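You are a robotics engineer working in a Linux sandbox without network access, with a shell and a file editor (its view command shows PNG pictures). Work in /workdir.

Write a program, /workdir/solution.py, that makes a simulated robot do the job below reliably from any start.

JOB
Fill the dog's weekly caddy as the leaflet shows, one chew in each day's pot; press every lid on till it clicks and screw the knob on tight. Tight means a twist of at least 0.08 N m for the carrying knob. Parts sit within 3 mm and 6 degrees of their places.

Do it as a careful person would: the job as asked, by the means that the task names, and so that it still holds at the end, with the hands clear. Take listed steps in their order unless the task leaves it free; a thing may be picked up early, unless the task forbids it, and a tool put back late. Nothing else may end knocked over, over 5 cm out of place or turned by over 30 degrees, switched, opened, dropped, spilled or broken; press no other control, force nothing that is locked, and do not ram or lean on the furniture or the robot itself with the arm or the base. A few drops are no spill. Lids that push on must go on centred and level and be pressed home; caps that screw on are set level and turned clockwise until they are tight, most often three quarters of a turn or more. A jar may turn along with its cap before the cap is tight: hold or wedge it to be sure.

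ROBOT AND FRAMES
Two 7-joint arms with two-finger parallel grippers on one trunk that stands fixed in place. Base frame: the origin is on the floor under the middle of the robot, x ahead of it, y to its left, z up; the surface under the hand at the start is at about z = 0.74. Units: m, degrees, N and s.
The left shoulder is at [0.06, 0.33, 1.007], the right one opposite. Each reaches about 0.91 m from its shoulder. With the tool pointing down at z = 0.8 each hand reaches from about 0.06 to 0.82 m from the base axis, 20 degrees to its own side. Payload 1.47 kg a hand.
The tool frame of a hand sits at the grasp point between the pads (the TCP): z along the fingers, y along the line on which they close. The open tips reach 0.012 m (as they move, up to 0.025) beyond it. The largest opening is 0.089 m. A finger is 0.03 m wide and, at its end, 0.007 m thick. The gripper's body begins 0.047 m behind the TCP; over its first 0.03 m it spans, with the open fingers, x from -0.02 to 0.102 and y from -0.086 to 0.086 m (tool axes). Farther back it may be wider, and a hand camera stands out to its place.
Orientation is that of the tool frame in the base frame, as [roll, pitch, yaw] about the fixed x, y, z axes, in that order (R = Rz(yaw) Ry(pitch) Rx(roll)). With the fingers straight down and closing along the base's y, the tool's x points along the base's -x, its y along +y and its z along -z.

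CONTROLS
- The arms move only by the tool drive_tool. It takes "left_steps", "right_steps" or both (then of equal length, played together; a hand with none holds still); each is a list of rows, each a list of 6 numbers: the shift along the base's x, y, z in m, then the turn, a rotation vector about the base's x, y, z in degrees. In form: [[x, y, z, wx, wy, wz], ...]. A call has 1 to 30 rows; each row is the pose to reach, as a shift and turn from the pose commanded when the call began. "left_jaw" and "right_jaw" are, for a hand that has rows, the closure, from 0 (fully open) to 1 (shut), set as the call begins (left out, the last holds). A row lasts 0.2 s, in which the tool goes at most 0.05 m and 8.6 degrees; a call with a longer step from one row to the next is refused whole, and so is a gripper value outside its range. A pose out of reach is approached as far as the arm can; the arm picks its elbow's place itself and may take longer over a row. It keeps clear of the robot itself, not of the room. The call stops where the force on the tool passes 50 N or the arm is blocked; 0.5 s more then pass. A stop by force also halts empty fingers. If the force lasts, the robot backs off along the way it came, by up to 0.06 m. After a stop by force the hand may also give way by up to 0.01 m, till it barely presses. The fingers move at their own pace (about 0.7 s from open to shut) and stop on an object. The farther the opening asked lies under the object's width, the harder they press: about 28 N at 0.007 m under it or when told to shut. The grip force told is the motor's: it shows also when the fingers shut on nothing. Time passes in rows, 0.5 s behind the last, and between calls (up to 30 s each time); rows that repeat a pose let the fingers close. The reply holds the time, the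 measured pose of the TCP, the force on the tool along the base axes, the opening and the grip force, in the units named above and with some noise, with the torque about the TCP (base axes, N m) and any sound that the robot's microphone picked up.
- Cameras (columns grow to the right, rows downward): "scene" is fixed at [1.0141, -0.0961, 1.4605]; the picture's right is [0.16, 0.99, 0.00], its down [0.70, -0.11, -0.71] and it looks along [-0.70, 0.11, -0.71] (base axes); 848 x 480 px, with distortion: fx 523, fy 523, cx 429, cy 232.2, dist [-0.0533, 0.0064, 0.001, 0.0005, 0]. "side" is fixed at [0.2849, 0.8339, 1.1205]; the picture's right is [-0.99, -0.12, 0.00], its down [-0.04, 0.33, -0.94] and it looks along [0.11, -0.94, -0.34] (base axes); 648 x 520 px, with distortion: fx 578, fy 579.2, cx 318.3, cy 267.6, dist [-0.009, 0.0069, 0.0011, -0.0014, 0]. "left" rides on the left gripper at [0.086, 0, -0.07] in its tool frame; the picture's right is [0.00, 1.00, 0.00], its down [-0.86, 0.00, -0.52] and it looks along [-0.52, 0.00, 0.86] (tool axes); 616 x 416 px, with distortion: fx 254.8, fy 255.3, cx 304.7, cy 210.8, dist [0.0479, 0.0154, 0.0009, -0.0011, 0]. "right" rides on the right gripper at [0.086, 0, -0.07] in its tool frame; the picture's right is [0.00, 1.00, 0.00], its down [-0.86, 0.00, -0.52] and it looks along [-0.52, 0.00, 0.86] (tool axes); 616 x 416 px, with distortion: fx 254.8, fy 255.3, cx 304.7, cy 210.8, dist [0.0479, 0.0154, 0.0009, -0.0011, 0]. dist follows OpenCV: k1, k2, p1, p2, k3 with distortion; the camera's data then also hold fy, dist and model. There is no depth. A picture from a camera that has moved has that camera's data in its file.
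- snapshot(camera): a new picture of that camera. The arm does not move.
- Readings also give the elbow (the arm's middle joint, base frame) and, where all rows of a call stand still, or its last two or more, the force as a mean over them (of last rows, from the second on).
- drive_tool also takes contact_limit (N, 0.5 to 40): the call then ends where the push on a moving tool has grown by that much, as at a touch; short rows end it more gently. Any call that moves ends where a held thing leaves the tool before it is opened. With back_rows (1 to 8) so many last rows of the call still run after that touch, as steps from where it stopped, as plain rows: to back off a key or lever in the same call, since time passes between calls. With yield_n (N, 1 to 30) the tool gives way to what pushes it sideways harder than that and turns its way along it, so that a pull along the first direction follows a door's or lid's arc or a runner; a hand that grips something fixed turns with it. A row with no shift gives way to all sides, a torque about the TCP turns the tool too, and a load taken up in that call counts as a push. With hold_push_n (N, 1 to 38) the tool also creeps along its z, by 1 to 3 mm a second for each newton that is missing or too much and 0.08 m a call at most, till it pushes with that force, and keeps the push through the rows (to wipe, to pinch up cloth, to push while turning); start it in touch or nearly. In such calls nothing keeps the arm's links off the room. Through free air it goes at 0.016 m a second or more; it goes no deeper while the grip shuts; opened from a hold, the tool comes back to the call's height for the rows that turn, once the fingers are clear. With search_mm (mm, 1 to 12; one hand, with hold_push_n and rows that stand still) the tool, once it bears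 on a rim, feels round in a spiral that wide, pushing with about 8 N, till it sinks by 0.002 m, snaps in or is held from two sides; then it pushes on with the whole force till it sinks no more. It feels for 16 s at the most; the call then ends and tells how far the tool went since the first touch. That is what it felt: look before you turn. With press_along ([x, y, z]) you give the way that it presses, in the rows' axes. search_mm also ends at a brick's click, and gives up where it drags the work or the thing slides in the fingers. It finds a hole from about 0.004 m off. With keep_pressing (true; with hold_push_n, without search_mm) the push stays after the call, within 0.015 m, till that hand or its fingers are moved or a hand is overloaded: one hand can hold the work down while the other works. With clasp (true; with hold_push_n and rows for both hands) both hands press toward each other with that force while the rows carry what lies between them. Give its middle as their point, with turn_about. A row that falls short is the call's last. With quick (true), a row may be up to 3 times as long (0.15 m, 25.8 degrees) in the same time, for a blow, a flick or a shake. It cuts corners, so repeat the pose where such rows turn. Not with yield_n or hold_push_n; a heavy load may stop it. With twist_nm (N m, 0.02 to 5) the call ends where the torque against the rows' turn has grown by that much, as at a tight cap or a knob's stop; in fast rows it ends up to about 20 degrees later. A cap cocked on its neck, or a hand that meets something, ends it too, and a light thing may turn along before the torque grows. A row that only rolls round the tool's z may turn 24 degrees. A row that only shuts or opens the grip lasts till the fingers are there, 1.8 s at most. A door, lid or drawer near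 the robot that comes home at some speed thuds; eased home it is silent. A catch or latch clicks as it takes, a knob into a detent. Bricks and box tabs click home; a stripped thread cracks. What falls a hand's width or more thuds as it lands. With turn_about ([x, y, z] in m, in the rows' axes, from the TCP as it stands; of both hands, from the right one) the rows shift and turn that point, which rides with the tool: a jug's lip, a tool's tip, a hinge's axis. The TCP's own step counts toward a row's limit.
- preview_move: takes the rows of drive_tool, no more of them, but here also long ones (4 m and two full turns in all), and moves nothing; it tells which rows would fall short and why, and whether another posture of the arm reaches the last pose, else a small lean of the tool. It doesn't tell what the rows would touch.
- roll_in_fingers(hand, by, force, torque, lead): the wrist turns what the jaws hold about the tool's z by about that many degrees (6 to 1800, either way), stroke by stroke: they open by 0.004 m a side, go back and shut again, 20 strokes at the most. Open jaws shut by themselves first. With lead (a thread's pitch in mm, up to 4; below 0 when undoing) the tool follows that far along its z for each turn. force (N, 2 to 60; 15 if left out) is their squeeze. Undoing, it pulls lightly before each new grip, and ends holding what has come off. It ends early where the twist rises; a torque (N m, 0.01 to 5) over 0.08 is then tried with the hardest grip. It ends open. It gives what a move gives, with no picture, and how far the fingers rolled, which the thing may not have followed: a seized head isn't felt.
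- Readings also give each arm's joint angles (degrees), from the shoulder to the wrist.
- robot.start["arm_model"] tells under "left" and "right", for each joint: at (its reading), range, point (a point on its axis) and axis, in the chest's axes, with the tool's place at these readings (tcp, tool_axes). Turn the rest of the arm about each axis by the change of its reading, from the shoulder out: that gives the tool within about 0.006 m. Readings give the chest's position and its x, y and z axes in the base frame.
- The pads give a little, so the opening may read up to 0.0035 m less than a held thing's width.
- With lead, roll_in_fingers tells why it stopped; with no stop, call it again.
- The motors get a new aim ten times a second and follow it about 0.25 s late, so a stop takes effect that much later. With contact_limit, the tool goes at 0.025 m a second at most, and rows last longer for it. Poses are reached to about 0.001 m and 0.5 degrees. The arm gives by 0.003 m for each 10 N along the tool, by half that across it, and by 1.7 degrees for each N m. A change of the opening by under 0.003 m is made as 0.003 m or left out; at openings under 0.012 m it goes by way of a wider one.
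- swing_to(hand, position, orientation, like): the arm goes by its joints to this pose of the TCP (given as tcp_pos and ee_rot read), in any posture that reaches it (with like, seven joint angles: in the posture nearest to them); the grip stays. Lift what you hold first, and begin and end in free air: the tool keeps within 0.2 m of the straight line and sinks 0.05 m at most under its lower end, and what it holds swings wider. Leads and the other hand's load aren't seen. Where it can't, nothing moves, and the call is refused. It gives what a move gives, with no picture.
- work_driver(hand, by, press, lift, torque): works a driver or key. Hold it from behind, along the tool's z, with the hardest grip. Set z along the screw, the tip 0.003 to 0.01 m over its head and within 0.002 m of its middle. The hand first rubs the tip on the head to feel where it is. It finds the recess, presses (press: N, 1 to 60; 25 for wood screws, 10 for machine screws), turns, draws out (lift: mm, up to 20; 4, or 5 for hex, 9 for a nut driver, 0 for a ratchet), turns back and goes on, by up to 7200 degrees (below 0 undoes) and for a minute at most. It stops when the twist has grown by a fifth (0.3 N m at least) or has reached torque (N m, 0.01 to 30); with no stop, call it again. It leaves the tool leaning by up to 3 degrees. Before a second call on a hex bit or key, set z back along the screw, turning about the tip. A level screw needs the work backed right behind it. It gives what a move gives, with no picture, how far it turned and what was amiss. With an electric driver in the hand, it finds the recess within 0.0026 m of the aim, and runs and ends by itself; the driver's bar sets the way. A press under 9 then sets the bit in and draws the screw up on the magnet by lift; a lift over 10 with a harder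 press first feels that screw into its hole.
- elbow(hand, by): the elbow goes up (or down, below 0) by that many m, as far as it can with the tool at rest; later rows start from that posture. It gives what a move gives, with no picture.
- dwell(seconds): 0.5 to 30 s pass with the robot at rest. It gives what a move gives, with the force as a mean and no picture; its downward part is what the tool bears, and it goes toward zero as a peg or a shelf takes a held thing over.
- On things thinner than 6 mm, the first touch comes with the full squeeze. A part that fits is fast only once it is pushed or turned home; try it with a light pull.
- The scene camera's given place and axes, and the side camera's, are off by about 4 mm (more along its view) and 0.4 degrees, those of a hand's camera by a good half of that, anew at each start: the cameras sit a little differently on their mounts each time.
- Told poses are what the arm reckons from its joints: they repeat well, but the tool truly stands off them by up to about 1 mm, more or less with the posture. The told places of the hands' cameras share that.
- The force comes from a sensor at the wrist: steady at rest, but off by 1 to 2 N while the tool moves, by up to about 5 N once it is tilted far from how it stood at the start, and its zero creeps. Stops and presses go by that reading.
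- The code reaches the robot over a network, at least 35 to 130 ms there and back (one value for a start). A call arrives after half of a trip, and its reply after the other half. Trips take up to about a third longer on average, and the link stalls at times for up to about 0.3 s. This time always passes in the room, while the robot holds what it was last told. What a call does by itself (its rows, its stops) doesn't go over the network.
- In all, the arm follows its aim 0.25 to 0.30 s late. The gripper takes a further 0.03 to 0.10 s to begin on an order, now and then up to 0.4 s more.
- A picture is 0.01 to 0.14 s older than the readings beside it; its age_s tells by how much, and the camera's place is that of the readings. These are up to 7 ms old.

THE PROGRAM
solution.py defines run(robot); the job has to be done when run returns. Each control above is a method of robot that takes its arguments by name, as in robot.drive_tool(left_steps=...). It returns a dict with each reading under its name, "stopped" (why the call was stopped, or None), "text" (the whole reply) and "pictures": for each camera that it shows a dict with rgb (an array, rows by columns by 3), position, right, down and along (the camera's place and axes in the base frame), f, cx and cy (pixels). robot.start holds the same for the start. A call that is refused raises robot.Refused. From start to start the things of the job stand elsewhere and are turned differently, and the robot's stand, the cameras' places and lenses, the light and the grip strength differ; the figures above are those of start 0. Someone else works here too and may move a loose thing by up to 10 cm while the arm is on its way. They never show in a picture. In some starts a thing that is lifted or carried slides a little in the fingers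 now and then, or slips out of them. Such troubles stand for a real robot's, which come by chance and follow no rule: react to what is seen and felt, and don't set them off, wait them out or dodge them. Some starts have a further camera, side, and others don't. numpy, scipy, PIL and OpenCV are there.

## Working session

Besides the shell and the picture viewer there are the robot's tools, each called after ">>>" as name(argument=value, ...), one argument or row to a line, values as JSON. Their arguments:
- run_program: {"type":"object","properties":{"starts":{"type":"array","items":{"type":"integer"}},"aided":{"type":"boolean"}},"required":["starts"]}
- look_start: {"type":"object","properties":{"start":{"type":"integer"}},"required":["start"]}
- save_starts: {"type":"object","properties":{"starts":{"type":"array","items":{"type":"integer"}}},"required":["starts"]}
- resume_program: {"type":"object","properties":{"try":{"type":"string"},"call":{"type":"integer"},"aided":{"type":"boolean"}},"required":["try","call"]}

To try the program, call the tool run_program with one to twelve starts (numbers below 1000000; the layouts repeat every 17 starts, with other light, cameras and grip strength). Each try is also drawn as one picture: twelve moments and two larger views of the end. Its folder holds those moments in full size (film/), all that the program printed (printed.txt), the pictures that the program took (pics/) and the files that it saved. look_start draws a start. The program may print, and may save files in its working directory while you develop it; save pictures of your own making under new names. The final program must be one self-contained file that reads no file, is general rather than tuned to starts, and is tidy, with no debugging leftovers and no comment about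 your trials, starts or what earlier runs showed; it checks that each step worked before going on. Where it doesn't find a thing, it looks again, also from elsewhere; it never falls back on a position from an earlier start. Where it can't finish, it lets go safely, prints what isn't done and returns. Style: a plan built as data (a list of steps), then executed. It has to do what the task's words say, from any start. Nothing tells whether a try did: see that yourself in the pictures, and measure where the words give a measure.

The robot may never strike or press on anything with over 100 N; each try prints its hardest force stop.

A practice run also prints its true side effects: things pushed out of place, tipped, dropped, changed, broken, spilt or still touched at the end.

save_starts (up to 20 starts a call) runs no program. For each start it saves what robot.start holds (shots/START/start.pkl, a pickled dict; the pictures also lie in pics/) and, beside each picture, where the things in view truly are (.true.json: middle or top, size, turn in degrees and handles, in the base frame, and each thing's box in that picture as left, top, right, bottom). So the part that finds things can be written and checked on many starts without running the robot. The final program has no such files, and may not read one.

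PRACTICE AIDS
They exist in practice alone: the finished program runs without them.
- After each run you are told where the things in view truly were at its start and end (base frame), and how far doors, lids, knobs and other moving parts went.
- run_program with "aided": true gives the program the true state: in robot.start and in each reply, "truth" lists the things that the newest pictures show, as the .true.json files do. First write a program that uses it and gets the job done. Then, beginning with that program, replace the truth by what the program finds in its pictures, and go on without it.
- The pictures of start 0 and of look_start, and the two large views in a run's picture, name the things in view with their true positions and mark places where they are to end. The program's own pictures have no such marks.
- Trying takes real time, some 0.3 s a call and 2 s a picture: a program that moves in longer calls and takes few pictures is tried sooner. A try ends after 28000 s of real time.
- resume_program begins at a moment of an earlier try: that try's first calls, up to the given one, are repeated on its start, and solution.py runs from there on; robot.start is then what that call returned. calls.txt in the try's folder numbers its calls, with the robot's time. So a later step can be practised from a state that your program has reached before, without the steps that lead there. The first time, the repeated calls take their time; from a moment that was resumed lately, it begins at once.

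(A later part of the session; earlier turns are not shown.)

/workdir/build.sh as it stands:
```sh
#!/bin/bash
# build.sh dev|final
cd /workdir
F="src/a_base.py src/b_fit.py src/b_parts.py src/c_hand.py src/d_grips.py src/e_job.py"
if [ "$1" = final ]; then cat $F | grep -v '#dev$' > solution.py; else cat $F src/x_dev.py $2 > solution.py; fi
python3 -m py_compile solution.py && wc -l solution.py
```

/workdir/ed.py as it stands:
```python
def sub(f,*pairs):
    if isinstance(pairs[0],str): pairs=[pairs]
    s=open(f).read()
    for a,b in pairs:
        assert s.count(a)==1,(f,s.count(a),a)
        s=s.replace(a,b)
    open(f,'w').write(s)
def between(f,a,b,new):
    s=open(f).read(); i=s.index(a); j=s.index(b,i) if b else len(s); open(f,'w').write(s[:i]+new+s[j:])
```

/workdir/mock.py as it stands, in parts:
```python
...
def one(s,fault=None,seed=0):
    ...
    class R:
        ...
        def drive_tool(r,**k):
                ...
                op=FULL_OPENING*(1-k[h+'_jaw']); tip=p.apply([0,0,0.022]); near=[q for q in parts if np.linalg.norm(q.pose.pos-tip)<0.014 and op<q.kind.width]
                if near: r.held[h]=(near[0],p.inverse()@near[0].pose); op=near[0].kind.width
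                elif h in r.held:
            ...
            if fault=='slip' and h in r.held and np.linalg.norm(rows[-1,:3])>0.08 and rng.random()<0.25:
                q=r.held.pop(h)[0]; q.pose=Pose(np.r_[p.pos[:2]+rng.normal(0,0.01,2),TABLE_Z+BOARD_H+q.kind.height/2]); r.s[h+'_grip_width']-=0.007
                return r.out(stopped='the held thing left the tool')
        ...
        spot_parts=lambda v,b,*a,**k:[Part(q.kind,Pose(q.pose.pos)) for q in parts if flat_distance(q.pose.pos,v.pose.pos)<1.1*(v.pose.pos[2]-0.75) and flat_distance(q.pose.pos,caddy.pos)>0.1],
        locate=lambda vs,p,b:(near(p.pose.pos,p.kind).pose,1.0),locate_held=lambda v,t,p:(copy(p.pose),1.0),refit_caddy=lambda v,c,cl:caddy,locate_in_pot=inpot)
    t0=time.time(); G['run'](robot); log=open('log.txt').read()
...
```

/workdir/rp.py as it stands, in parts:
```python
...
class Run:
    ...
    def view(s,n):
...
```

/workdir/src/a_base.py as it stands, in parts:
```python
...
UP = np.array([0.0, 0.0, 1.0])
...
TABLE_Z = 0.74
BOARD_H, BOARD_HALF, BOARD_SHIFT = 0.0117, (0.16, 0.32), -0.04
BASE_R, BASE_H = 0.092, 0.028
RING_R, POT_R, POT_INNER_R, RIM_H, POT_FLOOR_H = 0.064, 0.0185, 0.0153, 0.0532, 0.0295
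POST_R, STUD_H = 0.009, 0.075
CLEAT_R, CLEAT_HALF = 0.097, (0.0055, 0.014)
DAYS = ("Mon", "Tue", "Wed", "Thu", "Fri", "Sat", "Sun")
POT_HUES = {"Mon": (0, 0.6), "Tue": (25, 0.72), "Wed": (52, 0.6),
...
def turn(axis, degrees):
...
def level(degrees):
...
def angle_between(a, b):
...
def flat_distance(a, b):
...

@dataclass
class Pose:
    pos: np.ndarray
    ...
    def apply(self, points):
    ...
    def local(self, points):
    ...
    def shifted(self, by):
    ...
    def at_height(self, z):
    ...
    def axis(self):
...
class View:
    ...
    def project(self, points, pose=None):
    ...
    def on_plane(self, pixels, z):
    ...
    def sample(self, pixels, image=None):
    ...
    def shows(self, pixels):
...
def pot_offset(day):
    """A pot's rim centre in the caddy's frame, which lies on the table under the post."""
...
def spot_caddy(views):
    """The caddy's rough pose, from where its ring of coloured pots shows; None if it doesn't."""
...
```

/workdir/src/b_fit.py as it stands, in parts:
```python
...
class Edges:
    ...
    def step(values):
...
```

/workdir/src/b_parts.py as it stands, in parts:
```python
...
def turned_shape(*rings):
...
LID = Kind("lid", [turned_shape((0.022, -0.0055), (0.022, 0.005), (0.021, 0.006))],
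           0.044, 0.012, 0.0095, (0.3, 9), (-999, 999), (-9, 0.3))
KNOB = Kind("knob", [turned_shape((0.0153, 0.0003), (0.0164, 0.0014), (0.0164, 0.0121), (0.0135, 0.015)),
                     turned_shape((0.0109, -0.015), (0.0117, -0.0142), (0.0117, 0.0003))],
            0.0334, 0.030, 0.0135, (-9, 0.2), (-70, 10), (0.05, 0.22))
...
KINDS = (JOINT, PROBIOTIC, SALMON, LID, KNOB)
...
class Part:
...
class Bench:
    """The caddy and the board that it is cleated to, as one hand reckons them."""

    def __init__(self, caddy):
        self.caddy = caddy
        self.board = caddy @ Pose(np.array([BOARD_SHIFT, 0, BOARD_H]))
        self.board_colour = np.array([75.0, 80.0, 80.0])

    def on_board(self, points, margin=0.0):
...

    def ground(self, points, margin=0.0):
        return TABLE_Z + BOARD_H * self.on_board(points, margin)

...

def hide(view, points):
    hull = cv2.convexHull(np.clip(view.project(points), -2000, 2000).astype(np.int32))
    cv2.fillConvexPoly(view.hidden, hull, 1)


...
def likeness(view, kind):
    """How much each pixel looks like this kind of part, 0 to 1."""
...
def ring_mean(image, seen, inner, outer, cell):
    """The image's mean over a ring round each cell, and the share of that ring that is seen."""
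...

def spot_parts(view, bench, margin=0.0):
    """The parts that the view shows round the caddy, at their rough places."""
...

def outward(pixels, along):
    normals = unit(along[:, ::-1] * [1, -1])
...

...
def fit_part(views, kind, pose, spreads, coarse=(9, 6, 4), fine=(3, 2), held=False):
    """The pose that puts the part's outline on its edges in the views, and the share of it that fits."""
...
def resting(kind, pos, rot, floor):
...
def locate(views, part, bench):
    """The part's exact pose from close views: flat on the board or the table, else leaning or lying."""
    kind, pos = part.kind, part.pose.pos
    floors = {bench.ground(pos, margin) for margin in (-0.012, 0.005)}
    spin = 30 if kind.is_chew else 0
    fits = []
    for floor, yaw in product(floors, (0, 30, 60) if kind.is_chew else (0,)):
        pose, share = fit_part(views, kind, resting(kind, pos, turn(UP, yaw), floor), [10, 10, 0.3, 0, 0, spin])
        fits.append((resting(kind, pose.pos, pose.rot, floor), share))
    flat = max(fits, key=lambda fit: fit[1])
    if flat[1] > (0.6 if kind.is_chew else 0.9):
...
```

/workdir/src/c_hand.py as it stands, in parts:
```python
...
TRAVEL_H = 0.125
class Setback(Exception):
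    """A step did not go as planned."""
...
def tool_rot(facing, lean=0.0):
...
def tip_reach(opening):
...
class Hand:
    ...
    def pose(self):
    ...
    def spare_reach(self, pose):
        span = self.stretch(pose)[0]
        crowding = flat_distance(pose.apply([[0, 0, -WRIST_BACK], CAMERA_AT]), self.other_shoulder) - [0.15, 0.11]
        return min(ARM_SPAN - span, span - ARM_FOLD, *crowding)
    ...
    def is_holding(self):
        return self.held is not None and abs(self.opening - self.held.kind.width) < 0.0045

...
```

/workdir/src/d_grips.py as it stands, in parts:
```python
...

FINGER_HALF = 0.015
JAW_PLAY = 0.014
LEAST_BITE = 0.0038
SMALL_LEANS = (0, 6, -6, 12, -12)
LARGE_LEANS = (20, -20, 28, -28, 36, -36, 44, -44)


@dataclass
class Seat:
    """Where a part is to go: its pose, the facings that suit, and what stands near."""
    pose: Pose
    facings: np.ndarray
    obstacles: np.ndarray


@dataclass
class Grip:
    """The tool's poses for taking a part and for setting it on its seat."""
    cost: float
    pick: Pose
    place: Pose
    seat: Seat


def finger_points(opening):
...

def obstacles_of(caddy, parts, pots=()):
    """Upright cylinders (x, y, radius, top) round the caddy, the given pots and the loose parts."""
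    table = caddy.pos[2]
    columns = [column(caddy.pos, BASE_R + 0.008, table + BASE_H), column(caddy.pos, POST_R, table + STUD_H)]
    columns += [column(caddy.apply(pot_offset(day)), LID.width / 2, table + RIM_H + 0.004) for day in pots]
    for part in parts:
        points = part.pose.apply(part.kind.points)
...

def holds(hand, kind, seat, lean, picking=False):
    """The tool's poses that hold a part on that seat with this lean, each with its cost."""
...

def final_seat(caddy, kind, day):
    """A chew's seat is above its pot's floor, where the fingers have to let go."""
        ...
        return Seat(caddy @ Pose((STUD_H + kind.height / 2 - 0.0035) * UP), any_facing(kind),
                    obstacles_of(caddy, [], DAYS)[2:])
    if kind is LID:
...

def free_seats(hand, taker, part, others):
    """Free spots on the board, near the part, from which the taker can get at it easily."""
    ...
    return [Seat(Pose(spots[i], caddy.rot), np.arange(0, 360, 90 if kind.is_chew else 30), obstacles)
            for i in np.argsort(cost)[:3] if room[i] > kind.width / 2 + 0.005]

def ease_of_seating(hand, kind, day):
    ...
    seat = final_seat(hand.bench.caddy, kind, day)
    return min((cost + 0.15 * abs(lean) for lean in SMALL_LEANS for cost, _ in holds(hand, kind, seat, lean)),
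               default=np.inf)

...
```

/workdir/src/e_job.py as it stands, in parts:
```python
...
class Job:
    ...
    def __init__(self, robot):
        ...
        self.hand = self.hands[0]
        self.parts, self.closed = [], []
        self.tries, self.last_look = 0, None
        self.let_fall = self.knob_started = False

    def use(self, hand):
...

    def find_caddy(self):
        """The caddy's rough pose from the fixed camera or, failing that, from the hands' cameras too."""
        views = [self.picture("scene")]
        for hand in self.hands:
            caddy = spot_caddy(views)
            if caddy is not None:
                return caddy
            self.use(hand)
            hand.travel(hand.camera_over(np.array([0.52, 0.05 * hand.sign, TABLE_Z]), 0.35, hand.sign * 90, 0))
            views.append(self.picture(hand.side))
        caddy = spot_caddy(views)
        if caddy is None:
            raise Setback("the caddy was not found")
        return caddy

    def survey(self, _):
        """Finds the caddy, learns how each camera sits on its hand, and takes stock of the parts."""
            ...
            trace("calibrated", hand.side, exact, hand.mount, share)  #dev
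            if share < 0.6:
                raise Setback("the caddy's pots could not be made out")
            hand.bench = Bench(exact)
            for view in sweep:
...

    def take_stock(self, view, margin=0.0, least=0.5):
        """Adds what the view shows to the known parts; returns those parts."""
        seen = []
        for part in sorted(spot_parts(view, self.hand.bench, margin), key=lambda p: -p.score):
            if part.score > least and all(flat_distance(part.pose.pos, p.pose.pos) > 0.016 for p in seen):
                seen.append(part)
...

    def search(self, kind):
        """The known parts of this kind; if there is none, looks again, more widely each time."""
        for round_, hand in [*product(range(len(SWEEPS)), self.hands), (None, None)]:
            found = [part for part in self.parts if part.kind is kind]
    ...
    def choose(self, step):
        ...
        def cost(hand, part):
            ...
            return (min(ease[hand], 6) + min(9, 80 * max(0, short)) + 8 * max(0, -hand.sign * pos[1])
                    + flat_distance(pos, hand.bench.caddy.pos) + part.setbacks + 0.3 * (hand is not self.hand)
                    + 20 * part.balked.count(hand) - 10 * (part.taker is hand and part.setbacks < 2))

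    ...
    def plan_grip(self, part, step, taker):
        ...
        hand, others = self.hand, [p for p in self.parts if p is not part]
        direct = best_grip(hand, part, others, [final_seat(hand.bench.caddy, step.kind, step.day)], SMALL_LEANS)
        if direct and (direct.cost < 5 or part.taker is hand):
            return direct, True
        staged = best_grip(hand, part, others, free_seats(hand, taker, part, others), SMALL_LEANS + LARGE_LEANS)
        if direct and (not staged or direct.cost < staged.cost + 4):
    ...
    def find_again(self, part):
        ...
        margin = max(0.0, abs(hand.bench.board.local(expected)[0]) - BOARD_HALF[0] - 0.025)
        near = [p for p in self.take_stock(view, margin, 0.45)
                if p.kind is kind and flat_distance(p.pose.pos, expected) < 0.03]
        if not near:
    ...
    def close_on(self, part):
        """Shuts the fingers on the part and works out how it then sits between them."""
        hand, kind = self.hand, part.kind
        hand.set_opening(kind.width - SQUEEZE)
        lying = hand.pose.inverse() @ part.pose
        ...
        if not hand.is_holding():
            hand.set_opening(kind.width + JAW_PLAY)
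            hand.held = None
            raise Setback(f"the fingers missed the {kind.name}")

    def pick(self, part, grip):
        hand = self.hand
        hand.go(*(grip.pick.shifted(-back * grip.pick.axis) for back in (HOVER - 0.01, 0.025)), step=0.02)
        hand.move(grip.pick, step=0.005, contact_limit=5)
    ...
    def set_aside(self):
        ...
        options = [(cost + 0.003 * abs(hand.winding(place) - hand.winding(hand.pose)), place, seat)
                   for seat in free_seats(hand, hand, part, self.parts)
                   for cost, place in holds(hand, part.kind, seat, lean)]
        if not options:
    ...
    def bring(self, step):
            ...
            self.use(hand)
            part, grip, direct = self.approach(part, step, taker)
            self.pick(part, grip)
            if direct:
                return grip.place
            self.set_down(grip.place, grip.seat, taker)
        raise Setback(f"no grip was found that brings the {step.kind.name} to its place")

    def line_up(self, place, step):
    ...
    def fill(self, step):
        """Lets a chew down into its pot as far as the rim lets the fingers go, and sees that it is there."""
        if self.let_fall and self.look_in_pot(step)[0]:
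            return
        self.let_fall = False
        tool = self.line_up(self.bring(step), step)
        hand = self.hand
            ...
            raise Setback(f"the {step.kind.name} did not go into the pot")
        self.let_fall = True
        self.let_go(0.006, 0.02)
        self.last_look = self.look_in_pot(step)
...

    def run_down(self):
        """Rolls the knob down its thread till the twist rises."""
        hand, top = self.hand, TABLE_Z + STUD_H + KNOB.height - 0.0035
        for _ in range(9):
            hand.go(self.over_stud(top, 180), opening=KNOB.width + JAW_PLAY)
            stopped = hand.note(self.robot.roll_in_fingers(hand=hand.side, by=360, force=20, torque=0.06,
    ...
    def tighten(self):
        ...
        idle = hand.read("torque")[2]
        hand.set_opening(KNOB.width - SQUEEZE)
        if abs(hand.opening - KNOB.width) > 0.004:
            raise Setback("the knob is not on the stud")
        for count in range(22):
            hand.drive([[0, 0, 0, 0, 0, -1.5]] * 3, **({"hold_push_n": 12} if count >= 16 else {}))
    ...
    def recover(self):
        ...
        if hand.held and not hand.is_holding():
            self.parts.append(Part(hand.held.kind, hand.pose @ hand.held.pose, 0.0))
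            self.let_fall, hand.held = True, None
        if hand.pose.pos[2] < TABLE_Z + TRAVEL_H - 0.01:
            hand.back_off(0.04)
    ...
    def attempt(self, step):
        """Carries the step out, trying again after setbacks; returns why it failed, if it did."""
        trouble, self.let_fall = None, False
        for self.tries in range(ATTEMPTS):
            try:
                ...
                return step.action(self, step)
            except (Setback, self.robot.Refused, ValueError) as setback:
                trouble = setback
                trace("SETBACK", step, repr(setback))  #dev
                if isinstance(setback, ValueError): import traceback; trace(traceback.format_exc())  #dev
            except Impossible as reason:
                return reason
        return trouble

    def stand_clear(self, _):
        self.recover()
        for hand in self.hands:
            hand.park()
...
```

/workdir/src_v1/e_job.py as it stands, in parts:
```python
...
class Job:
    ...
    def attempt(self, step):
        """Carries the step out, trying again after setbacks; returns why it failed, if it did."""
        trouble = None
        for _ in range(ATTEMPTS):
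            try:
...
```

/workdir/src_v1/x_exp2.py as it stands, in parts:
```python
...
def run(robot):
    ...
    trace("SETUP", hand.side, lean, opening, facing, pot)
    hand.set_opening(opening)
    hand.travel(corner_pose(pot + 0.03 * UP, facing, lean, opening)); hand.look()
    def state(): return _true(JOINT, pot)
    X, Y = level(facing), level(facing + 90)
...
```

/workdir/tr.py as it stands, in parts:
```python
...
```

```bash
cd /workdir && cat > /tmp/e2.py <<'EOF'
import sys; sys.path.insert(0,'/workdir')
from ed import *
sub('src/a_base.py','''CLEAT_R, CLEAT_HALF = 0.097, (0.0055, 0.014)
''','''CLEAT_RING_R, CLEAT_R = 0.097, 0.0055
''')
sub('src/c_hand.py',("- [0.15, 0.11]","- [0.18, 0.11]"),
 ("return self.held is not None and abs(self.opening - self.held.kind.width) < 0.0045",
  "return self.held is not None and -0.0045 < self.opening - self.held.kind.width < 0.0055"))
between('src/d_grips.py','FINGER_HALF = 0.015','@dataclass\nclass Seat','''FINGER_HALF = 0.015
JAW_PLAY = 0.014
LEAST_BITE = 0.0038


@dataclass
class Style:
    """A way to hold a part: the tool's lean, its shift along the pads, and the play of the open fingers."""
    lean: float
    offset: float = 0.0
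    play: float = JAW_PLAY

    @property
    def cost(self):
        return 0.15 * abs(self.lean) + 250 * (abs(self.offset) + JAW_PLAY - self.play)


PLAIN_STYLES = [Style(lean) for lean in (0, 6, -6, 12, -12)]
ALL_STYLES = sorted([*PLAIN_STYLES, *(Style(lean) for lean in (20, -20, 28, -28, 36, -36, 44, -44)),
                     *(Style(lean, offset, 0.008) for lean in (0, 14, -14, 28, -28)
                       for offset in (0, 0.005, -0.005, 0.009, -0.009))], key=lambda style: style.cost)


''')
sub('src/d_grips.py',('''    """The tool's poses for taking a part and for setting it on its seat."""
    cost: float
''','''    """The tool's opening and poses for taking a part and for setting it on its seat."""
    cost: float
    opening: float
'''),
('''    """Upright cylinders (x, y, radius, top) round the caddy, the given pots and the loose parts."""
    table = caddy.pos[2]
    columns = [column(caddy.pos, BASE_R + 0.008, table + BASE_H), column(caddy.pos, POST_R, table + STUD_H)]
''','''    """Upright cylinders (x, y, radius, top) round the post, the base, its cleats, the given pots and the parts."""
    table = caddy.pos[2]
    columns = [column(caddy.pos, POST_R, table + STUD_H), column(caddy.pos, BASE_R + 0.0015, table + BASE_H)]
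    columns += [column(caddy.apply(CLEAT_RING_R * level(side) + along * level(side + 90)), CLEAT_R, table + BASE_H)
                for side in range(0, 360, 90) for along in (-0.011, -0.004, 0.004, 0.011)]
'''),
("obstacles_of(caddy, [], DAYS)[2:])","obstacles_of(caddy, [], DAYS)[1:])"),
('''    return min((cost + 0.15 * abs(lean) for lean in SMALL_LEANS for cost, _ in holds(hand, kind, seat, lean)),
               default=np.inf)''','''    return min((cost + style.cost for style in PLAIN_STYLES for cost, _, _ in holds(hand, kind, seat, style)),
               default=np.inf)'''))
between('src/d_grips.py','def holds(','def final_seat','''def holds(hand, kind, seat, style, picking=False):
    """The ways to hold a part on that seat in this style: the cost, the tool's pose and its opening."""
    found, bench = [], hand.bench
    for facing in seat.facings:
        rot = tool_rot(facing, style.lean)
        tip = (kind.height / 2 - kind.bite) * UP + style.offset * rot[:, 0]
        tool = seat.pose @ Pose(tip - tip_reach(kind.width) * rot[:, 2], rot)
        tilt = angle_between(tool.axis, -UP)
        if tilt > 50 or not hand.can_reach(tool, 0.0):
            continue
        askew = max(0.0, np.ptp(kind.points @ rot[:, 1]) - kind.width)
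        opening = kind.width + askew + style.play
        fingers = np.r_[finger_points(opening), finger_points(kind.width)]
        points = tool.apply(fingers)
        floor = bench.ground(points, -0.004) + 0.001
        back = max(0.0, (floor - points[:, 2]).max() / -tool.axis[2])
        tool = tool.shifted(-back * tool.axis)
        if back > (kind.bite - LEAST_BITE if picking else 0.011):
            continue
        if not (hand.can_reach(tool) and hand.can_reach(tool.at_height(TABLE_Z + TRAVEL_H), 0.004)):
            continue
        housing = tool.apply(body_points(opening))
        gap = min(clearance(tool.apply(fingers), seat.obstacles), clearance(housing, seat.obstacles) - 0.005,
                  (housing[:, 2] - bench.ground(housing)).min() - 0.008, bench.leaflet_gap(housing) + 0.005)
        if gap > 0.001:
            cost = (400 * max(0, 0.012 - gap) + 2000 * max(0, 0.003 - gap) + 500 * back + 200 * askew
                    + hand.strain(tool) + 0.02 * max(0, abs(hand.winding(tool) - 180) - 110 + tilt) + 0.02 * tilt)
            found.append((cost, tool, opening))
    return found


def any_facing(kind, square=True):
    return np.arange(0, 360, 90 if kind.is_chew and square else 15)


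def best_grip(hand, part, others, seats, styles):
    """The cheapest way for this hand to take the part to one of the seats; None if there is none."""
    kind, obstacles = part.kind, obstacles_of(hand.bench.caddy, others, DAYS)
    best, wound = None, hand.winding(hand.pose)
    for style in styles:
        if best and best.cost < style.cost:
            break
        source = Seat(part.pose, any_facing(kind, style.play == JAW_PLAY), obstacles)
        picks = holds(hand, kind, source, style, picking=True)
        places = [(seat, *place) for seat in seats for place in holds(hand, kind, seat, style)] if picks else []
        for (pick_cost, pick, opening), (seat, place_cost, place, _) in product(picks, places):
            turning = abs(hand.winding(pick) - wound) / 2 + abs(hand.winding(place) - hand.winding(pick))
            cost = pick_cost + place_cost + style.cost + 0.003 * turning
            if best is None or cost < best.cost:
                best = Grip(cost, opening, pick, place, seat)
    return best


''')
sub('src/e_job.py',
("step.day)], SMALL_LEANS)","step.day)], PLAIN_STYLES)"),
("others), SMALL_LEANS + LARGE_LEANS)","others), ALL_STYLES)"),
("for cost, place in holds(hand, part.kind, seat, lean)]","for cost, place, _ in holds(hand, part.kind, seat, Style(lean))]"),
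("for back in (HOVER - 0.01, 0.025)), step=0.02)","for back in (HOVER - 0.01, 0.025)), step=0.02,\n                opening=grip.opening)"),
("""            hand.set_opening(kind.width + JAW_PLAY)
            hand.held = None
            raise Setback(f"the fingers missed""","""            hand.set_opening(opening)
            hand.held = None
            raise Setback(f"the fingers missed"""),
("""        hand, kind = self.hand, part.kind
        hand.set_opening(kind.width - SQUEEZE)""","""        hand, kind, opening = self.hand, part.kind, self.hand.opening
        hand.set_opening(kind.width - SQUEEZE)"""),
("""                    + flat_distance(pos, hand.bench.caddy.pos) + part.setbacks + 0.3 * (hand is not self.hand)
                    + 20 * part.balked.count(hand) - 10 * (part.taker is hand and part.setbacks < 2))""",
"""                    + flat_distance(pos, hand.bench.caddy.pos) + (not hand.bench.on_board(pos))
                    + 0.3 * (hand is not self.hand) + part.setbacks + 20 * part.balked.count(hand)
                    - 10 * (part.taker is hand and part.setbacks < 2))"""),
("""            if share < 0.6:
                raise Setback("the caddy's pots""","""            if share < 0.7:
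                raise Setback("the caddy's pots"""))
between('src/e_job.py','    def find_caddy(self):','    def survey(','''    def find_caddy(self):
        """The caddy's rough pose from fresh pictures, taken from ever more places till it shows."""
        views = [self.picture("scene")]
        for hand, across in product(self.hands, (0.1, -0.1)):
            if spot_caddy(views) is not None:
                break
            self.use(hand)
            hand.travel(hand.camera_over(np.array([0.52, across * hand.sign, TABLE_Z]), 0.33, hand.sign * 90, 0.55))
            views += [self.picture(hand.side), self.picture("scene")]
        caddy = spot_caddy(views)
        if caddy is None:
            raise Setback("the caddy was not found")
        return caddy

''')
EOF
python3 /tmp/e2.py && grep -n "LEANS" src/*.py; ./build.sh dev && cat > t20.py <<'EOF'
"""crowding monte carlo: move one part anywhere within 10 cm, is there a grip?"""
from lib import *
import sys,pickle
from tr import truth
st0=pickle.load(open('shots/0/start.pkl','rb'))
class R: start=st0
rng=np.random.default_rng(int(sys.argv[1])); n=bad=tight=0; t0=time.time(); worst=0
while time.time()-t0<float(sys.argv[2]):
    s=rng.integers(17); cc,th=truth(s); caddy=Pose(np.r_[cc,TABLE_Z]); bench=Bench(caddy)
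    parts=[Part([k for k in KINDS if k.name in t['name']][0],Pose(np.array(t['centre']),turn(UP,t['yaw']))) for t in th]
    p=parts[rng.integers(15)]; others=[q for q in parts if q is not p]
    pos=p.pose.pos+rng.uniform(.03,.1)*level(rng.uniform(0,360)); pos[2]=bench.board.pos[2]+p.kind.height/2
    if not bench.on_board(pos,0.005): continue
    p.pose=Pose(pos,p.pose.rot); ob=obstacles_of(caddy,others,DAYS); ob[:,3]=9
    gap=clearance(p.pose.apply(p.kind.points),ob)
    if not 0<gap<0.012: continue
    if p.kind is not KNOB and not p.kind.is_chew: others=[q for q in others if not q.kind.is_chew]
    if p.kind is KNOB: others=[]
    gs=[]
    for side in ('left','right'):
        h=Hand(R,side); h.bench=bench; t=time.time(); g=best_grip(h,p,others,free_seats(h,h,p,others),ALL_STYLES); worst=max(worst,time.time()-t)
        if g: gs.append(g); 
        if g and g.cost<9: break
    n+=1
    if not gs: bad+=1; print('none',s,p.kind.name,np.round(bench.board.local(pos),3),round(gap*1000,1),'rcaddy',round(flat_distance(pos,caddy.pos),3))
    elif min(g.cost for g in gs)>9: tight+=1
print(n,bad,tight,worst)
EOF
(python3 t20.py 1 200 &  python3 t20.py 2 200; wait)
```

```text
1650 solution.py
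none 11 joint chew [0.105 0.156 0.008] 0.6 rcaddy 0.169
543 1 5 1.5810770988464355
none 1 probiotic chew [-0.088  0.183  0.008] 3.5 rcaddy 0.223
none 16 salmon chew [-0.111  0.314  0.008] 1.2 rcaddy 0.349
none 15 salmon chew [0.045 0.204 0.008] 0.3 rcaddy 0.205
514 3 15 1.1362202167510986
```

```bash
cd /workdir && grep -n "ALL_STYLES\|centre_on_rims\|def find_caddy" src/*.py | cut -c1-120 && ./build.sh dev && (timeout 500 python3 mock.py | cut -c1-200)
```

```text
src/b_fit.py:52:def centre_on_rims(view, caddy, closed=()):
src/b_fit.py:96:        pose = centre_on_rims(view, caddy)
src/b_parts.py:275:        pose = centre_on_rims(view, caddy, closed) if widely else caddy
src/d_grips.py:23:ALL_STYLES = sorted([*PLAIN_STYLES, *(Style(lean) for lean in (20, -20, 28, -28, 36, -36, 44, -44)),
src/e_job.py:39:    def find_caddy(self):
src/e_job.py:167:        staged = best_grip(hand, part, others, free_seats(hand, taker, part, others), ALL_STYLES)
1650 solution.py
0 placed 15 t 748 cpu 4 staged 0 L/R 8 7 bend 0 [] []
1 placed 15 t 736 cpu 4 staged 0 L/R 8 7 bend 18 [] []
2 placed 15 t 778 cpu 6 staged 2 L/R 11 6 bend 22 [] []
3 placed 15 t 766 cpu 4 staged 1 L/R 6 10 bend 25 [] []
4 placed 15 t 735 cpu 8 staged 0 L/R 7 8 bend -1 [] []
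5 placed 15 t 756 cpu 5 staged 1 L/R 7 9 bend 2 [] []
6 placed 15 t 763 cpu 4 staged 0 L/R 8 7 bend 25 [] []
7 placed 15 t 746 cpu 7 staged 0 L/R 3 12 bend 2 [] []
8 placed 15 t 741 cpu 4 staged 0 L/R 2 13 bend 23 [] []
9 placed 15 t 759 cpu 5 staged 1 L/R 9 7 bend 17 [] []
10 placed 15 t 712 cpu 4 staged 0 L/R 10 5 bend 25 [] []
11 placed 15 t 771 cpu 5 staged 2 L/R 11 6 bend 23 [] []
12 placed 15 t 724 cpu 4 staged 0 L/R 7 8 bend 25 [] []
13 placed 15 t 743 cpu 7 staged 0 L/R 4 11 bend -2 [] []
14 placed 15 t 726 cpu 4 staged 0 L/R 7 8 bend 25 [] []
15 placed 15 t 778 cpu 6 staged 1 L/R 4 12 bend 17 [] []
16 placed 15 t 729 cpu 8 staged 0 L/R 7 8 bend -9 [] []
```

```bash
cd /workdir && cp -r src src_v2 && cat > /tmp/e3.py <<'EOF'
import sys; sys.path.insert(0,'/workdir')
from ed import *
sub('src/b_parts.py',('''    def __init__(self, caddy):
        self.caddy = caddy
''','''    def __init__(self, caddy, closed=()):
        self.caddy, self.closed = caddy, closed
'''),
('''    def ground(self, points, margin=0.0):''','''    def on_caddy(self, point):
        return flat_distance(point, self.caddy.pos) < BASE_R

    def ground(self, points, margin=0.0):'''))
between('src/b_parts.py','def spot_parts(','def outward(','''def peaks_of(score, kind, cell, least):
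    score = cv2.GaussianBlur(score, (0, 0), 1.0)
    return score, (score == ndimage.maximum_filter(score, int(1.5 * kind.width / cell) | 1)) & (score > least)


def patch_score(view, kind, pixels, seen, cell):
    """How well a patch of this kind's colour and size stands out round each of a grid of pixels."""
    match, radius = view.sample(pixels, likeness(view, kind)), kind.width / 2
    body, share = ring_mean(match, seen, 0.7 * radius if kind is LID else 0, 0.9 * radius, cell)
    around, _ = ring_mean(match, seen, radius + 0.007, radius + 0.014, cell)
    return (body - around) * np.clip((share - 0.5) / 0.4, 0, 1)


def spot_parts(view, bench, margin=0.0):
    """The parts that the view shows round the caddy, at their rough places."""
    cell, board, caddy = 0.002, bench.board, bench.caddy
    xs, ys = np.arange(-0.3, 0.28, cell), np.arange(-0.66, 0.66, cell)
    plane = board.apply(np.stack(np.meshgrid(xs, ys, [0], indexing="ij"), -1)[:, :, 0])
    allowed = ((xs > -BOARD_HALF[0] - 0.036 - margin) & (xs < BOARD_HALF[0] + 0.012 + margin))[:, None]
    allowed = allowed & (flat_distance(plane, caddy.pos) > BASE_R + 0.008)
    allowed &= flat_distance(plane, view.pose.pos) < 1.25 * (view.pose.pos[2] - board.pos[2])
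    behind = np.zeros_like(view.hidden)
    for piece in [turned_shape((BASE_R + 0.009, BOARD_H), (BASE_R, BASE_H))] + [
            pot_offset(day) + turned_shape((0.022, -0.026), (0.023, 0.005)) for day in DAYS]:
        cover(behind, view, caddy.apply(piece))
    parts = []
    for kind in KINDS:
        points = plane + UP * kind.height * (0.5 if kind.is_chew else 0.65)
        pixels = view.project(points)
        seen = (view.shows(pixels) & (view.sample(pixels, behind) == 0)).astype(np.float32)
        score, peaks = peaks_of(patch_score(view, kind, pixels, seen, cell), kind, cell, 0.3)
        for i, j in zip(*np.nonzero(peaks & allowed)):
            pos = points[i, j]
            if not bench.on_board(pos, -0.15 * kind.width):
                pos = view.on_plane(pixels[i, j], pos[2] - BOARD_H * (0.4 if kind is LID else 1))
            parts.append(Part(kind, Pose(pos - UP * kind.height * (0 if kind.is_chew else 0.15)), score[i, j]))
    return [p for p in parts if not any(
        q.kind is LID and p.kind is KNOB and flat_distance(p.pose.pos, q.pose.pos) < 0.022 for q in parts)]


def spot_fallen(view, bench, kind):
    """Parts of this kind that lie on the caddy, other than in their places."""
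    cell, caddy = 0.001, bench.caddy
    steps, height = np.arange(-0.15, 0.15, cell), BASE_H + 0.012 if kind.is_chew else RIM_H + 0.004
    points = caddy.apply(np.stack(np.meshgrid(steps, steps, [height], indexing="ij"), -1)[:, :, 0])
    pixels = view.project(points)
    seen = view.shows(pixels).astype(np.float32)
    if kind is LID:
        rim, share = ring_mean(view.sample(pixels, likeness(view, LID)), seen, 0.0185, 0.0215, cell)
        score, peaks = peaks_of(rim * share, LID, 4 * cell, 0.6)
    else:
        score, peaks = peaks_of(patch_score(view, kind, pixels, seen, cell), kind, cell, 0.45)
    peaks &= flat_distance(points, caddy.pos) < BASE_R + 0.015
    peaks &= flat_distance(points, view.pose.pos) < 0.8 * (view.pose.pos[2] - TABLE_Z - height)
    for day in DAYS if kind.is_chew else bench.closed if kind is LID else ():
        peaks &= flat_distance(points, caddy.apply(pot_offset(day))) > (0.014 if kind.is_chew else 0.007)
    return [Part(kind, Pose(pos), value) for pos, value in zip(points[peaks], score[peaks])]


''')
sub('src/b_parts.py',('''def hide(view, points):
    hull = cv2.convexHull(np.clip(view.project(points), -2000, 2000).astype(np.int32))
    cv2.fillConvexPoly(view.hidden, hull, 1)
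''','''def cover(mask, view, points):
    cv2.fillConvexPoly(mask, cv2.convexHull(np.clip(view.project(points), -2000, 2000).astype(np.int32)), 1)


def hide(view, points):
    cover(view.hidden, view, points)
'''),
('''    """The part's exact pose from close views: flat on the board or the table, else leaning or lying."""
    kind, pos = part.kind, part.pose.pos
    floors = {bench.ground(pos, margin) for margin in (-0.012, 0.005)}
    spin = 30 if kind.is_chew else 0
    fits = []
    for floor, yaw in product(floors, (0, 30, 60) if kind.is_chew else (0,)):
        pose, share = fit_part(views, kind, resting(kind, pos, turn(UP, yaw), floor), [10, 10, 0.3, 0, 0, spin])
        fits.append((resting(kind, pose.pos, pose.rot, floor), share))
''','''    """The part's exact pose from close views: flat on what is under it, else leaning or lying."""
    kind, pos = part.kind, part.pose.pos
    floors = {bench.ground(pos, margin) for margin in (-0.012, 0.005)}
    if bench.on_caddy(pos):
        floors = TABLE_Z + np.array(kind.perches)
    spin = 30 if kind.is_chew else 0
    fits = []
    for floor, yaw in product(floors, (0, 30, 60) if kind.is_chew else (0,)):
        pose, share = fit_part(views, kind, resting(kind, pos, turn(UP, yaw), floor), [10, 10, 0.3, 0, 0, spin])
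        fits.append((resting(kind, pose.pos, pose.rot, floor), share))
'''),
('''    @property
    def points(self):''','''    @property
    def perches(self):
        """The heights at which it can stand on the caddy."""
        if self.is_chew:
            return (BASE_H,)
        return (RIM_H - 0.007, RIM_H, RIM_H + 0.004) if self is LID else (BASE_H, RIM_H + 0.004, STUD_H - 0.0035)

    @property
    def points(self):'''))
sub('src/d_grips.py',("def obstacles_of(caddy, parts, pots=()):","def obstacles_of(caddy, parts, pots=(), closed=DAYS):"),
('''    columns += [column(caddy.apply(pot_offset(day)), LID.width / 2, table + RIM_H + 0.004) for day in pots]
''','''    for day in pots:
        radius, top = (LID.width / 2, RIM_H + 0.004) if day in closed else (POT_R + 0.001, RIM_H)
        columns.append(column(caddy.apply(pot_offset(day)), radius, table + top))
'''),
("obstacles_of(hand.bench.caddy, others, DAYS)\n    best","obstacles_of(hand.bench.caddy, others, DAYS, hand.bench.closed)\n    best"),
("def free_seats(hand, taker, part, others):","def free_seats(hand, taker, part, others, count=3):"),
("np.argsort(cost)[:3]","np.argsort(cost)[:count]"))
sub('src/e_job.py',
('''        self.parts, self.closed = [], []
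        self.tries, self.last_look = 0, None
        self.let_fall = self.knob_started = False
''','''        self.parts, self.closed, self.dropped = [], [], set()
        self.tries, self.last_look, self.knob_started = 0, None, False
'''),
("hand.bench = Bench(exact)","hand.bench = Bench(exact, self.closed)"),
('''    def take_stock(self, view, margin=0.0, least=0.5):
        """Adds what the view shows to the known parts; returns those parts."""
        seen = []
        for part in sorted(spot_parts(view, self.hand.bench, margin), key=lambda p: -p.score):
''','''    def take_stock(self, view, margin=0.0, least=0.5, fallen=None):
        """Adds what the view shows to the known parts, also what of the kind `fallen` lies on the caddy."""
        bench, seen = self.hand.bench, []
        spotted = spot_parts(view, bench, margin) + (spot_fallen(view, bench, fallen) if fallen else [])
        for part in sorted(spotted, key=lambda p: -p.score):
'''),
('''    def search(self, kind):
        """The known parts of this kind; if there is none, looks again, more widely each time."""
''','''    def look_on_caddy(self, kind):
        hand = self.hand
        centre = hand.bench.caddy.pos + RIM_H * UP
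        for winding in sorted((90, 270), key=lambda w: abs(w - hand.winding(hand.pose))):
            hand.travel(hand.camera_over(centre, 0.2, hand.bearing(centre) + winding, 0.15), step=0.048, opening=0.0)
            found = self.take_stock(hand.look(), fallen=kind)
            trace("on caddy", [(p.pose.pos, p.score, compare(p)) for p in found if p.kind is kind and flat_distance(p.pose.pos, centre) < 0.11])  #dev

    def search(self, kind):
        """The known parts of this kind; if there is none, looks again, more widely each time."""
        if kind in self.dropped and self.tries:
            self.look_on_caddy(kind)
'''),
('''                    - 10 * (part.taker is hand and part.setbacks < 2))''','''                    - 10 * (part.taker is hand and part.setbacks < 2) - 4 * hand.bench.on_caddy(pos))'''),
('''        near = [p for p in self.take_stock(view, margin, 0.45)
''','''        near = [p for p in self.take_stock(view, margin, 0.45, kind if kind in self.dropped else None)
'''),
("for seat in free_seats(hand, hand, part, self.parts)","for seat in free_seats(hand, hand, part, self.parts, 12)"),
('''            part, grip, direct = self.approach(part, step, taker)
            self.pick(part, grip)
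''','''            part, grip, direct = self.approach(part, step, taker)
            if part.kind is KNOB and flat_distance(part.pose.pos, hand.bench.caddy.pos) < 0.003:
                self.parts.remove(part)
                self.knob_started = True
                raise Setback("the knob has fallen onto the stud")
            self.pick(part, grip)
'''),
('''        if self.let_fall and self.look_in_pot(step)[0]:
            return
        self.let_fall = False
''','''        if (self.tries or step.kind in self.dropped) and self.look_in_pot(step)[0]:
            return
'''),
('''        self.let_fall = True
        self.let_go(0.006, 0.02)''','''        self.let_go(0.006, 0.02)'''),
('''            self.let_fall = False
            raise Setback(f"the {step.kind.name} is not in the pot")''','''            self.dropped.add(step.kind)
            raise Setback(f"the {step.kind.name} is not in the pot")'''),
('''            self.parts.append(Part(hand.held.kind, hand.pose @ hand.held.pose, 0.0))
            self.let_fall, hand.held = True, None
''','''            lost, hand.held = Part(hand.held.kind, (hand.pose @ hand.held.pose).at_height(TABLE_Z + 0.02), 0.0), None
            self.dropped.add(lost.kind)
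            if not hand.bench.on_caddy(lost.pose.pos):
                self.parts.append(lost)
        if not hand.held and hand.opening > 0.005 and hand.read("grasp_force") > 5:
            hand.set_opening(hand.opening + 0.008)
'''),
('''        trouble, self.let_fall = None, False
''','''        trouble = None
'''),
('''    def run_down(self):
        """Rolls the knob down its thread till the twist rises."""
        hand, top = self.hand, TABLE_Z + STUD_H + KNOB.height - 0.0035
        for _ in range(9):
''','''    def grip_knob(self):
        self.hand.set_opening(KNOB.width - SQUEEZE)
        if abs(self.hand.opening - KNOB.width) > 0.004:
            self.knob_started = False
            self.dropped.add(KNOB)
            raise Setback("the knob is not on the stud")

    def run_down(self):
        """Rolls the knob down its thread till the twist rises."""
        hand, top = self.hand, TABLE_Z + STUD_H + KNOB.height - 0.0035
        hand.travel(self.over_stud(top, 180), opening=KNOB.width + JAW_PLAY)
        self.grip_knob()
        hand.set_opening(KNOB.width + JAW_PLAY)
        for _ in range(9):
'''),
('''        hand.set_opening(KNOB.width - SQUEEZE)
        if abs(hand.opening - KNOB.width) > 0.004:
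            raise Setback("the knob is not on the stud")
        for count''','''        self.grip_knob()
        for count'''))
EOF
python3 /tmp/e3.py && grep -n "let_fall" src/*.py; cat src/x_probe.py
```

```text
def run(robot):
    robot = watched(robot)
    job = Job(robot)
    for h in job.hands:
        h.straighten()
    h = job.hands[0]
    h.go(Pose(np.array([0.35, -0.305, 0.867]), Rotation.from_euler("xyz", [180, 0, -176], degrees=True).as_matrix()))
    rot = Rotation.from_euler("xyz", [-163, -15, -50.4], degrees=True).as_matrix()
    def rows(*goals):
        start = h.pose
        return [np.r_[p.pos - start.pos, Rotation.from_matrix(p.rot @ start.rot.T).as_rotvec(degrees=True)].tolist() for p in goals]
    r = robot.preview_move(left_steps=rows(*[Pose(np.array([0.273, -0.32, z]), rot) for z in (0.865, 0.85, 0.835, 0.82, 0.78)]))
    print({k: v for k, v in r.items() if k != "truth"})
    h.move(Pose(np.array([0.273, -0.32, 0.865]), rot)); print(h.reply["text"][:900])
    h.move(Pose(np.array([0.273, -0.32, 0.82]), rot)); print(h.reply["text"][:900])
    r = robot.preview_move(left_steps=rows(Pose(np.array([0.4, -0.2, 0.82]), rot)))
    print({k: v for k, v in r.items() if k != "truth"})
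```

```bash
cd /workdir && cat > src/x_drop.py <<'EOF'


# ---- development only: lets parts fall over the caddy to exercise the recovery
_rng = None
_left = {}
_line_up = Job.line_up
def _dropping(self, place, step):
    key = "chew" if step.kind.is_chew else step.kind.name
    if _left[key] and _left[key][0] <= _left["n" + key]:
        _left[key].pop(0)
        hand = self.hand
        over = place.at_height(max(TABLE_Z + TRAVEL_H, place.pos[2] + 0.025))
        if _rng.random() < 0.35:
            hand.travel(over); hand.set_opening(step.kind.width + 0.004); how = "at seat"
        else:
            spot = hand.bench.caddy.pos + 0.08 * np.sqrt(_rng.random()) * level(_rng.uniform(0, 360))
            way = level(_rng.uniform(0, 360))
            a, b = (hand.within_reach(Pose(np.r_[(spot + k * way)[:2], over.pos[2]], place.rot)) for k in (-0.02, 0.06))
            hand.travel(a); hand.move(b, opening=step.kind.width + 0.006, step=0.02); how = "moving"
        trace("INJECT", step.kind.name, how, hand.pose.pos - hand.bench.caddy.pos)
        hand.set_opening(step.kind.width - SQUEEZE)
    _left["n" + key] += 1
    return _line_up(self, place, step)
Job.line_up = _dropping
Job.run_down = lambda self: None
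Job.tighten = lambda self: 1.0
def _screw(self, step):
    if not self.knob_started:
        self.start_knob(step); self.hand.back_off(0.03)
Job.screw = _screw
def run(robot):
    global _rng
    _rng = np.random.default_rng(int(1e5 * abs(robot.start["left_tcp_pos"][0]) + robot.start["pictures"]["scene"]["rgb"][::7, ::7].sum()) % 2**31)
    _left.update(chew=[0, 2, 4], nchew=0, lid=[1, 4, 7], nlid=0, knob=[0, 1], nknob=0)
    robot = watched(robot)
    job = Job(robot)
    plan = build_plan()
    fills = [s for s in plan if s.action is Job.fill]
    keep = [fills[i] for i in sorted(_rng.choice(7, 3, replace=False))]
    for step in plan:
        if step.action in (Job.square_up, Job.recheck) or (step in fills and step not in keep):
            continue
        trace("STEP", step)
        trouble = job.attempt(step)
        if trouble:
            print(f"Not done: {step.title} ({trouble})")
EOF
./build.sh dev && timeout 300 python3 mock.py "[0,2,5,6]" slip | cut -c1-330; timeout 200 python3 mock.py "[3]" nosnap | cut -c1-300; ./build.sh dev src/x_drop.py
```

```text
1717 solution.py
3 placed 15 t 1074 cpu 6 staged 1 L/R 6 11 bend 25 [] [" press a lid on the Sun pot Setback('the lid does not click on')"]
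1763 solution.py
Traceback (most recent call last):
  File "/workdir/mock.py", line 68, in <module>
    for s in (eval(sys.argv[1]) if len(sys.argv)>1 else range(17)): one(s,*sys.argv[2:3])
                                                                    ~~~^^^^^^^^^^^^^^^^^^
  File "/workdir/mock.py", line 63, in one
    t0=time.time(); G['run'](robot); log=open('log.txt').read()
                    ~~~~~~~~^^^^^^^
  File "solution.py", line 1656, in run
    trouble = job.attempt(step) if all(need in done for need in step.needs) else "an earlier step failed"
              ~~~~~~~~~~~^^^^^^
  File "solution.py", line 1606, in attempt
    return step.action(self, step)
           ~~~~~~~~~~~^^^^^^^^^^^^
  File "solution.py", line 1420, in fill
    tool = self.line_up(self.bring(step), step)
                        ~~~~~~~~~~^^^^^^
  File "solution.py", line 1359, in bring
    hand, part, taker = self.choose(step)
                        ~~~~~~~~~~~^^^^^^
  File "solution.py", line 1237, in choose
    parts = self.search(step.kind)
  File "solution.py", line 1185, in search
    self.look_on_caddy(kind)
    ~~~~~~~~~~~~~~~~~~^^^^^^
  File "solution.py", line 1179, in look_on_caddy
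    found = self.take_stock(hand.look(), fallen=kind)
  File "solution.py", line 1161, in take_stock
    spotted = spot_parts(view, bench, margin) + (spot_fallen(view, bench, fallen) if fallen else [])
                                                 ~~~~~~~~~~~^^^^^^^^^^^^^^^^^^^^^
  File "solution.py", line 504, in spot_fallen
    score, peaks = peaks_of(patch_score(view, kind, pixels, seen, cell), kind, cell, 0.45)
                            ~~~~~~~~~~~^^^^^^^^^^^^^^^^^^^^^^^^^^^^^^^^
  File "solution.py", line 460, in patch_score
    match, radius = view.sample(pixels, likeness(view, kind)), kind.width / 2
                                        ~~~~~~~~^^^^^^^^^^^^
  File "solution.py", line 429, in likeness
    if kind not in view.maps:
                   ^^^^^^^^^
AttributeError: 'View' object has no attribute 'maps'
```

```bash
cd /workdir && python3 - <<'EOF'
from ed import *
sub('mock.py',"        locate=lambda vs,p,b","        spot_fallen=lambda v,b,k:[Part(q.kind,Pose(q.pose.pos)) for q in parts if q.kind is k and getattr(q,'fell',0) and flat_distance(q.pose.pos,caddy.pos)<0.1],\n        locate=lambda vs,p,b")
sub('mock.py',"q.pose=Pose(np.r_[p.pos[:2]+rng.normal(0,0.01,2),TABLE_Z+BOARD_H+q.kind.height/2]);","q.fell=1; xy=p.pos[:2]+rng.normal(0,0.01,2); q.pose=Pose(np.r_[xy,TABLE_Z+(BOARD_H if np.linalg.norm(xy-cc)>0.1 else BASE_H if q.kind.is_chew else RIM_H+0.004)+q.kind.height/2]);")
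sub('mock.py',"if near: r.held[h]=(","if near: near[0].fell=0; r.held[h]=(")
sub('src/e_job.py',("""            except (Setback, self.robot.Refused, ValueError) as setback:
                trouble = setback
                trace("SETBACK", step, repr(setback))  #dev
                if isinstance(setback, ValueError): import traceback; trace(traceback.format_exc())  #dev
            except Impossible as reason:
                return reason
""","""            except Impossible as reason:
                return reason
            except Exception as setback:
                trouble = setback
                trace("SETBACK", step, repr(setback))  #dev
                if not isinstance(setback, Setback): import traceback; trace(traceback.format_exc())  #dev
"""))
EOF
./build.sh dev && timeout 400 python3 mock.py "[0,2,5,6,9,12]" slip | cut -c1-400; grep -c Traceback /tmp/mock/log.txt
```

```text
1717 solution.py
0 placed 15 t 799 cpu 5 staged 0 L/R 9 8 bend 0 [] [" put a salmon chew in the Wed pot Setback('the left hand was the held thing left the tool'", " press a lid on the Tue pot Setback('the right hand was the held thing left the tool')"]
2 placed 15 t 810 cpu 8 staged 2 L/R 12 6 bend 22 [] [" press a lid on the Mon pot Setback('the left hand was the held thing left the tool')"]
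5 placed 15 t 982 cpu 8 staged 1 L/R 11 13 bend 2 [] [" put a joint chew in the Thu pot Setback('the left hand was the held thing left the tool')", " put a joint chew in the Thu pot Setback('the left hand was the held thing left the tool')", " put a salmon chew in the Wed pot Setback('the left hand was the held thing left the tool'", " put a salmon chew in the Wed pot Setback('the left hand was th
6 placed 15 t 1016 cpu 6 staged 0 L/R 11 12 bend 25 [] [" put a joint chew in the Sat pot Setback('the right hand was the held thing left the tool'", " put a probiotic chew in the Tue pot Setback('the left hand was the held thing left the to", " put a salmon chew in the Wed pot Setback('the left hand was the held thing left the tool'", " press a lid on the Thu pot Setback('the left hand was the he
9 placed 15 t 1012 cpu 8 staged 1 L/R 12 13 bend 17 [] [" put a joint chew in the Sat pot Setback('the left hand was the held thing left the tool')", " put a joint chew in the Sat pot Setback('the left hand was the held thing left the tool')", " press a lid on the Mon pot Setback('the left hand was the held thing left the tool')", " press a lid on the Tue pot Setback('the right hand was the held t
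12 placed 15 t 859 cpu 5 staged 0 L/R 10 10 bend 26 [] [" put a probiotic chew in the Tue pot Setback('the left hand was the held thing left the to", " put a probiotic chew in the Fri pot Setback('the left hand was the held thing left the to", " press a lid on the Mon pot Setback('the left hand was the held thing left the tool')", " press a lid on the Tue pot Setback('the right hand was the held t
0
```

```bash
cd /workdir && ./build.sh dev src/x_drop.py
```

```text
1763 solution.py
```

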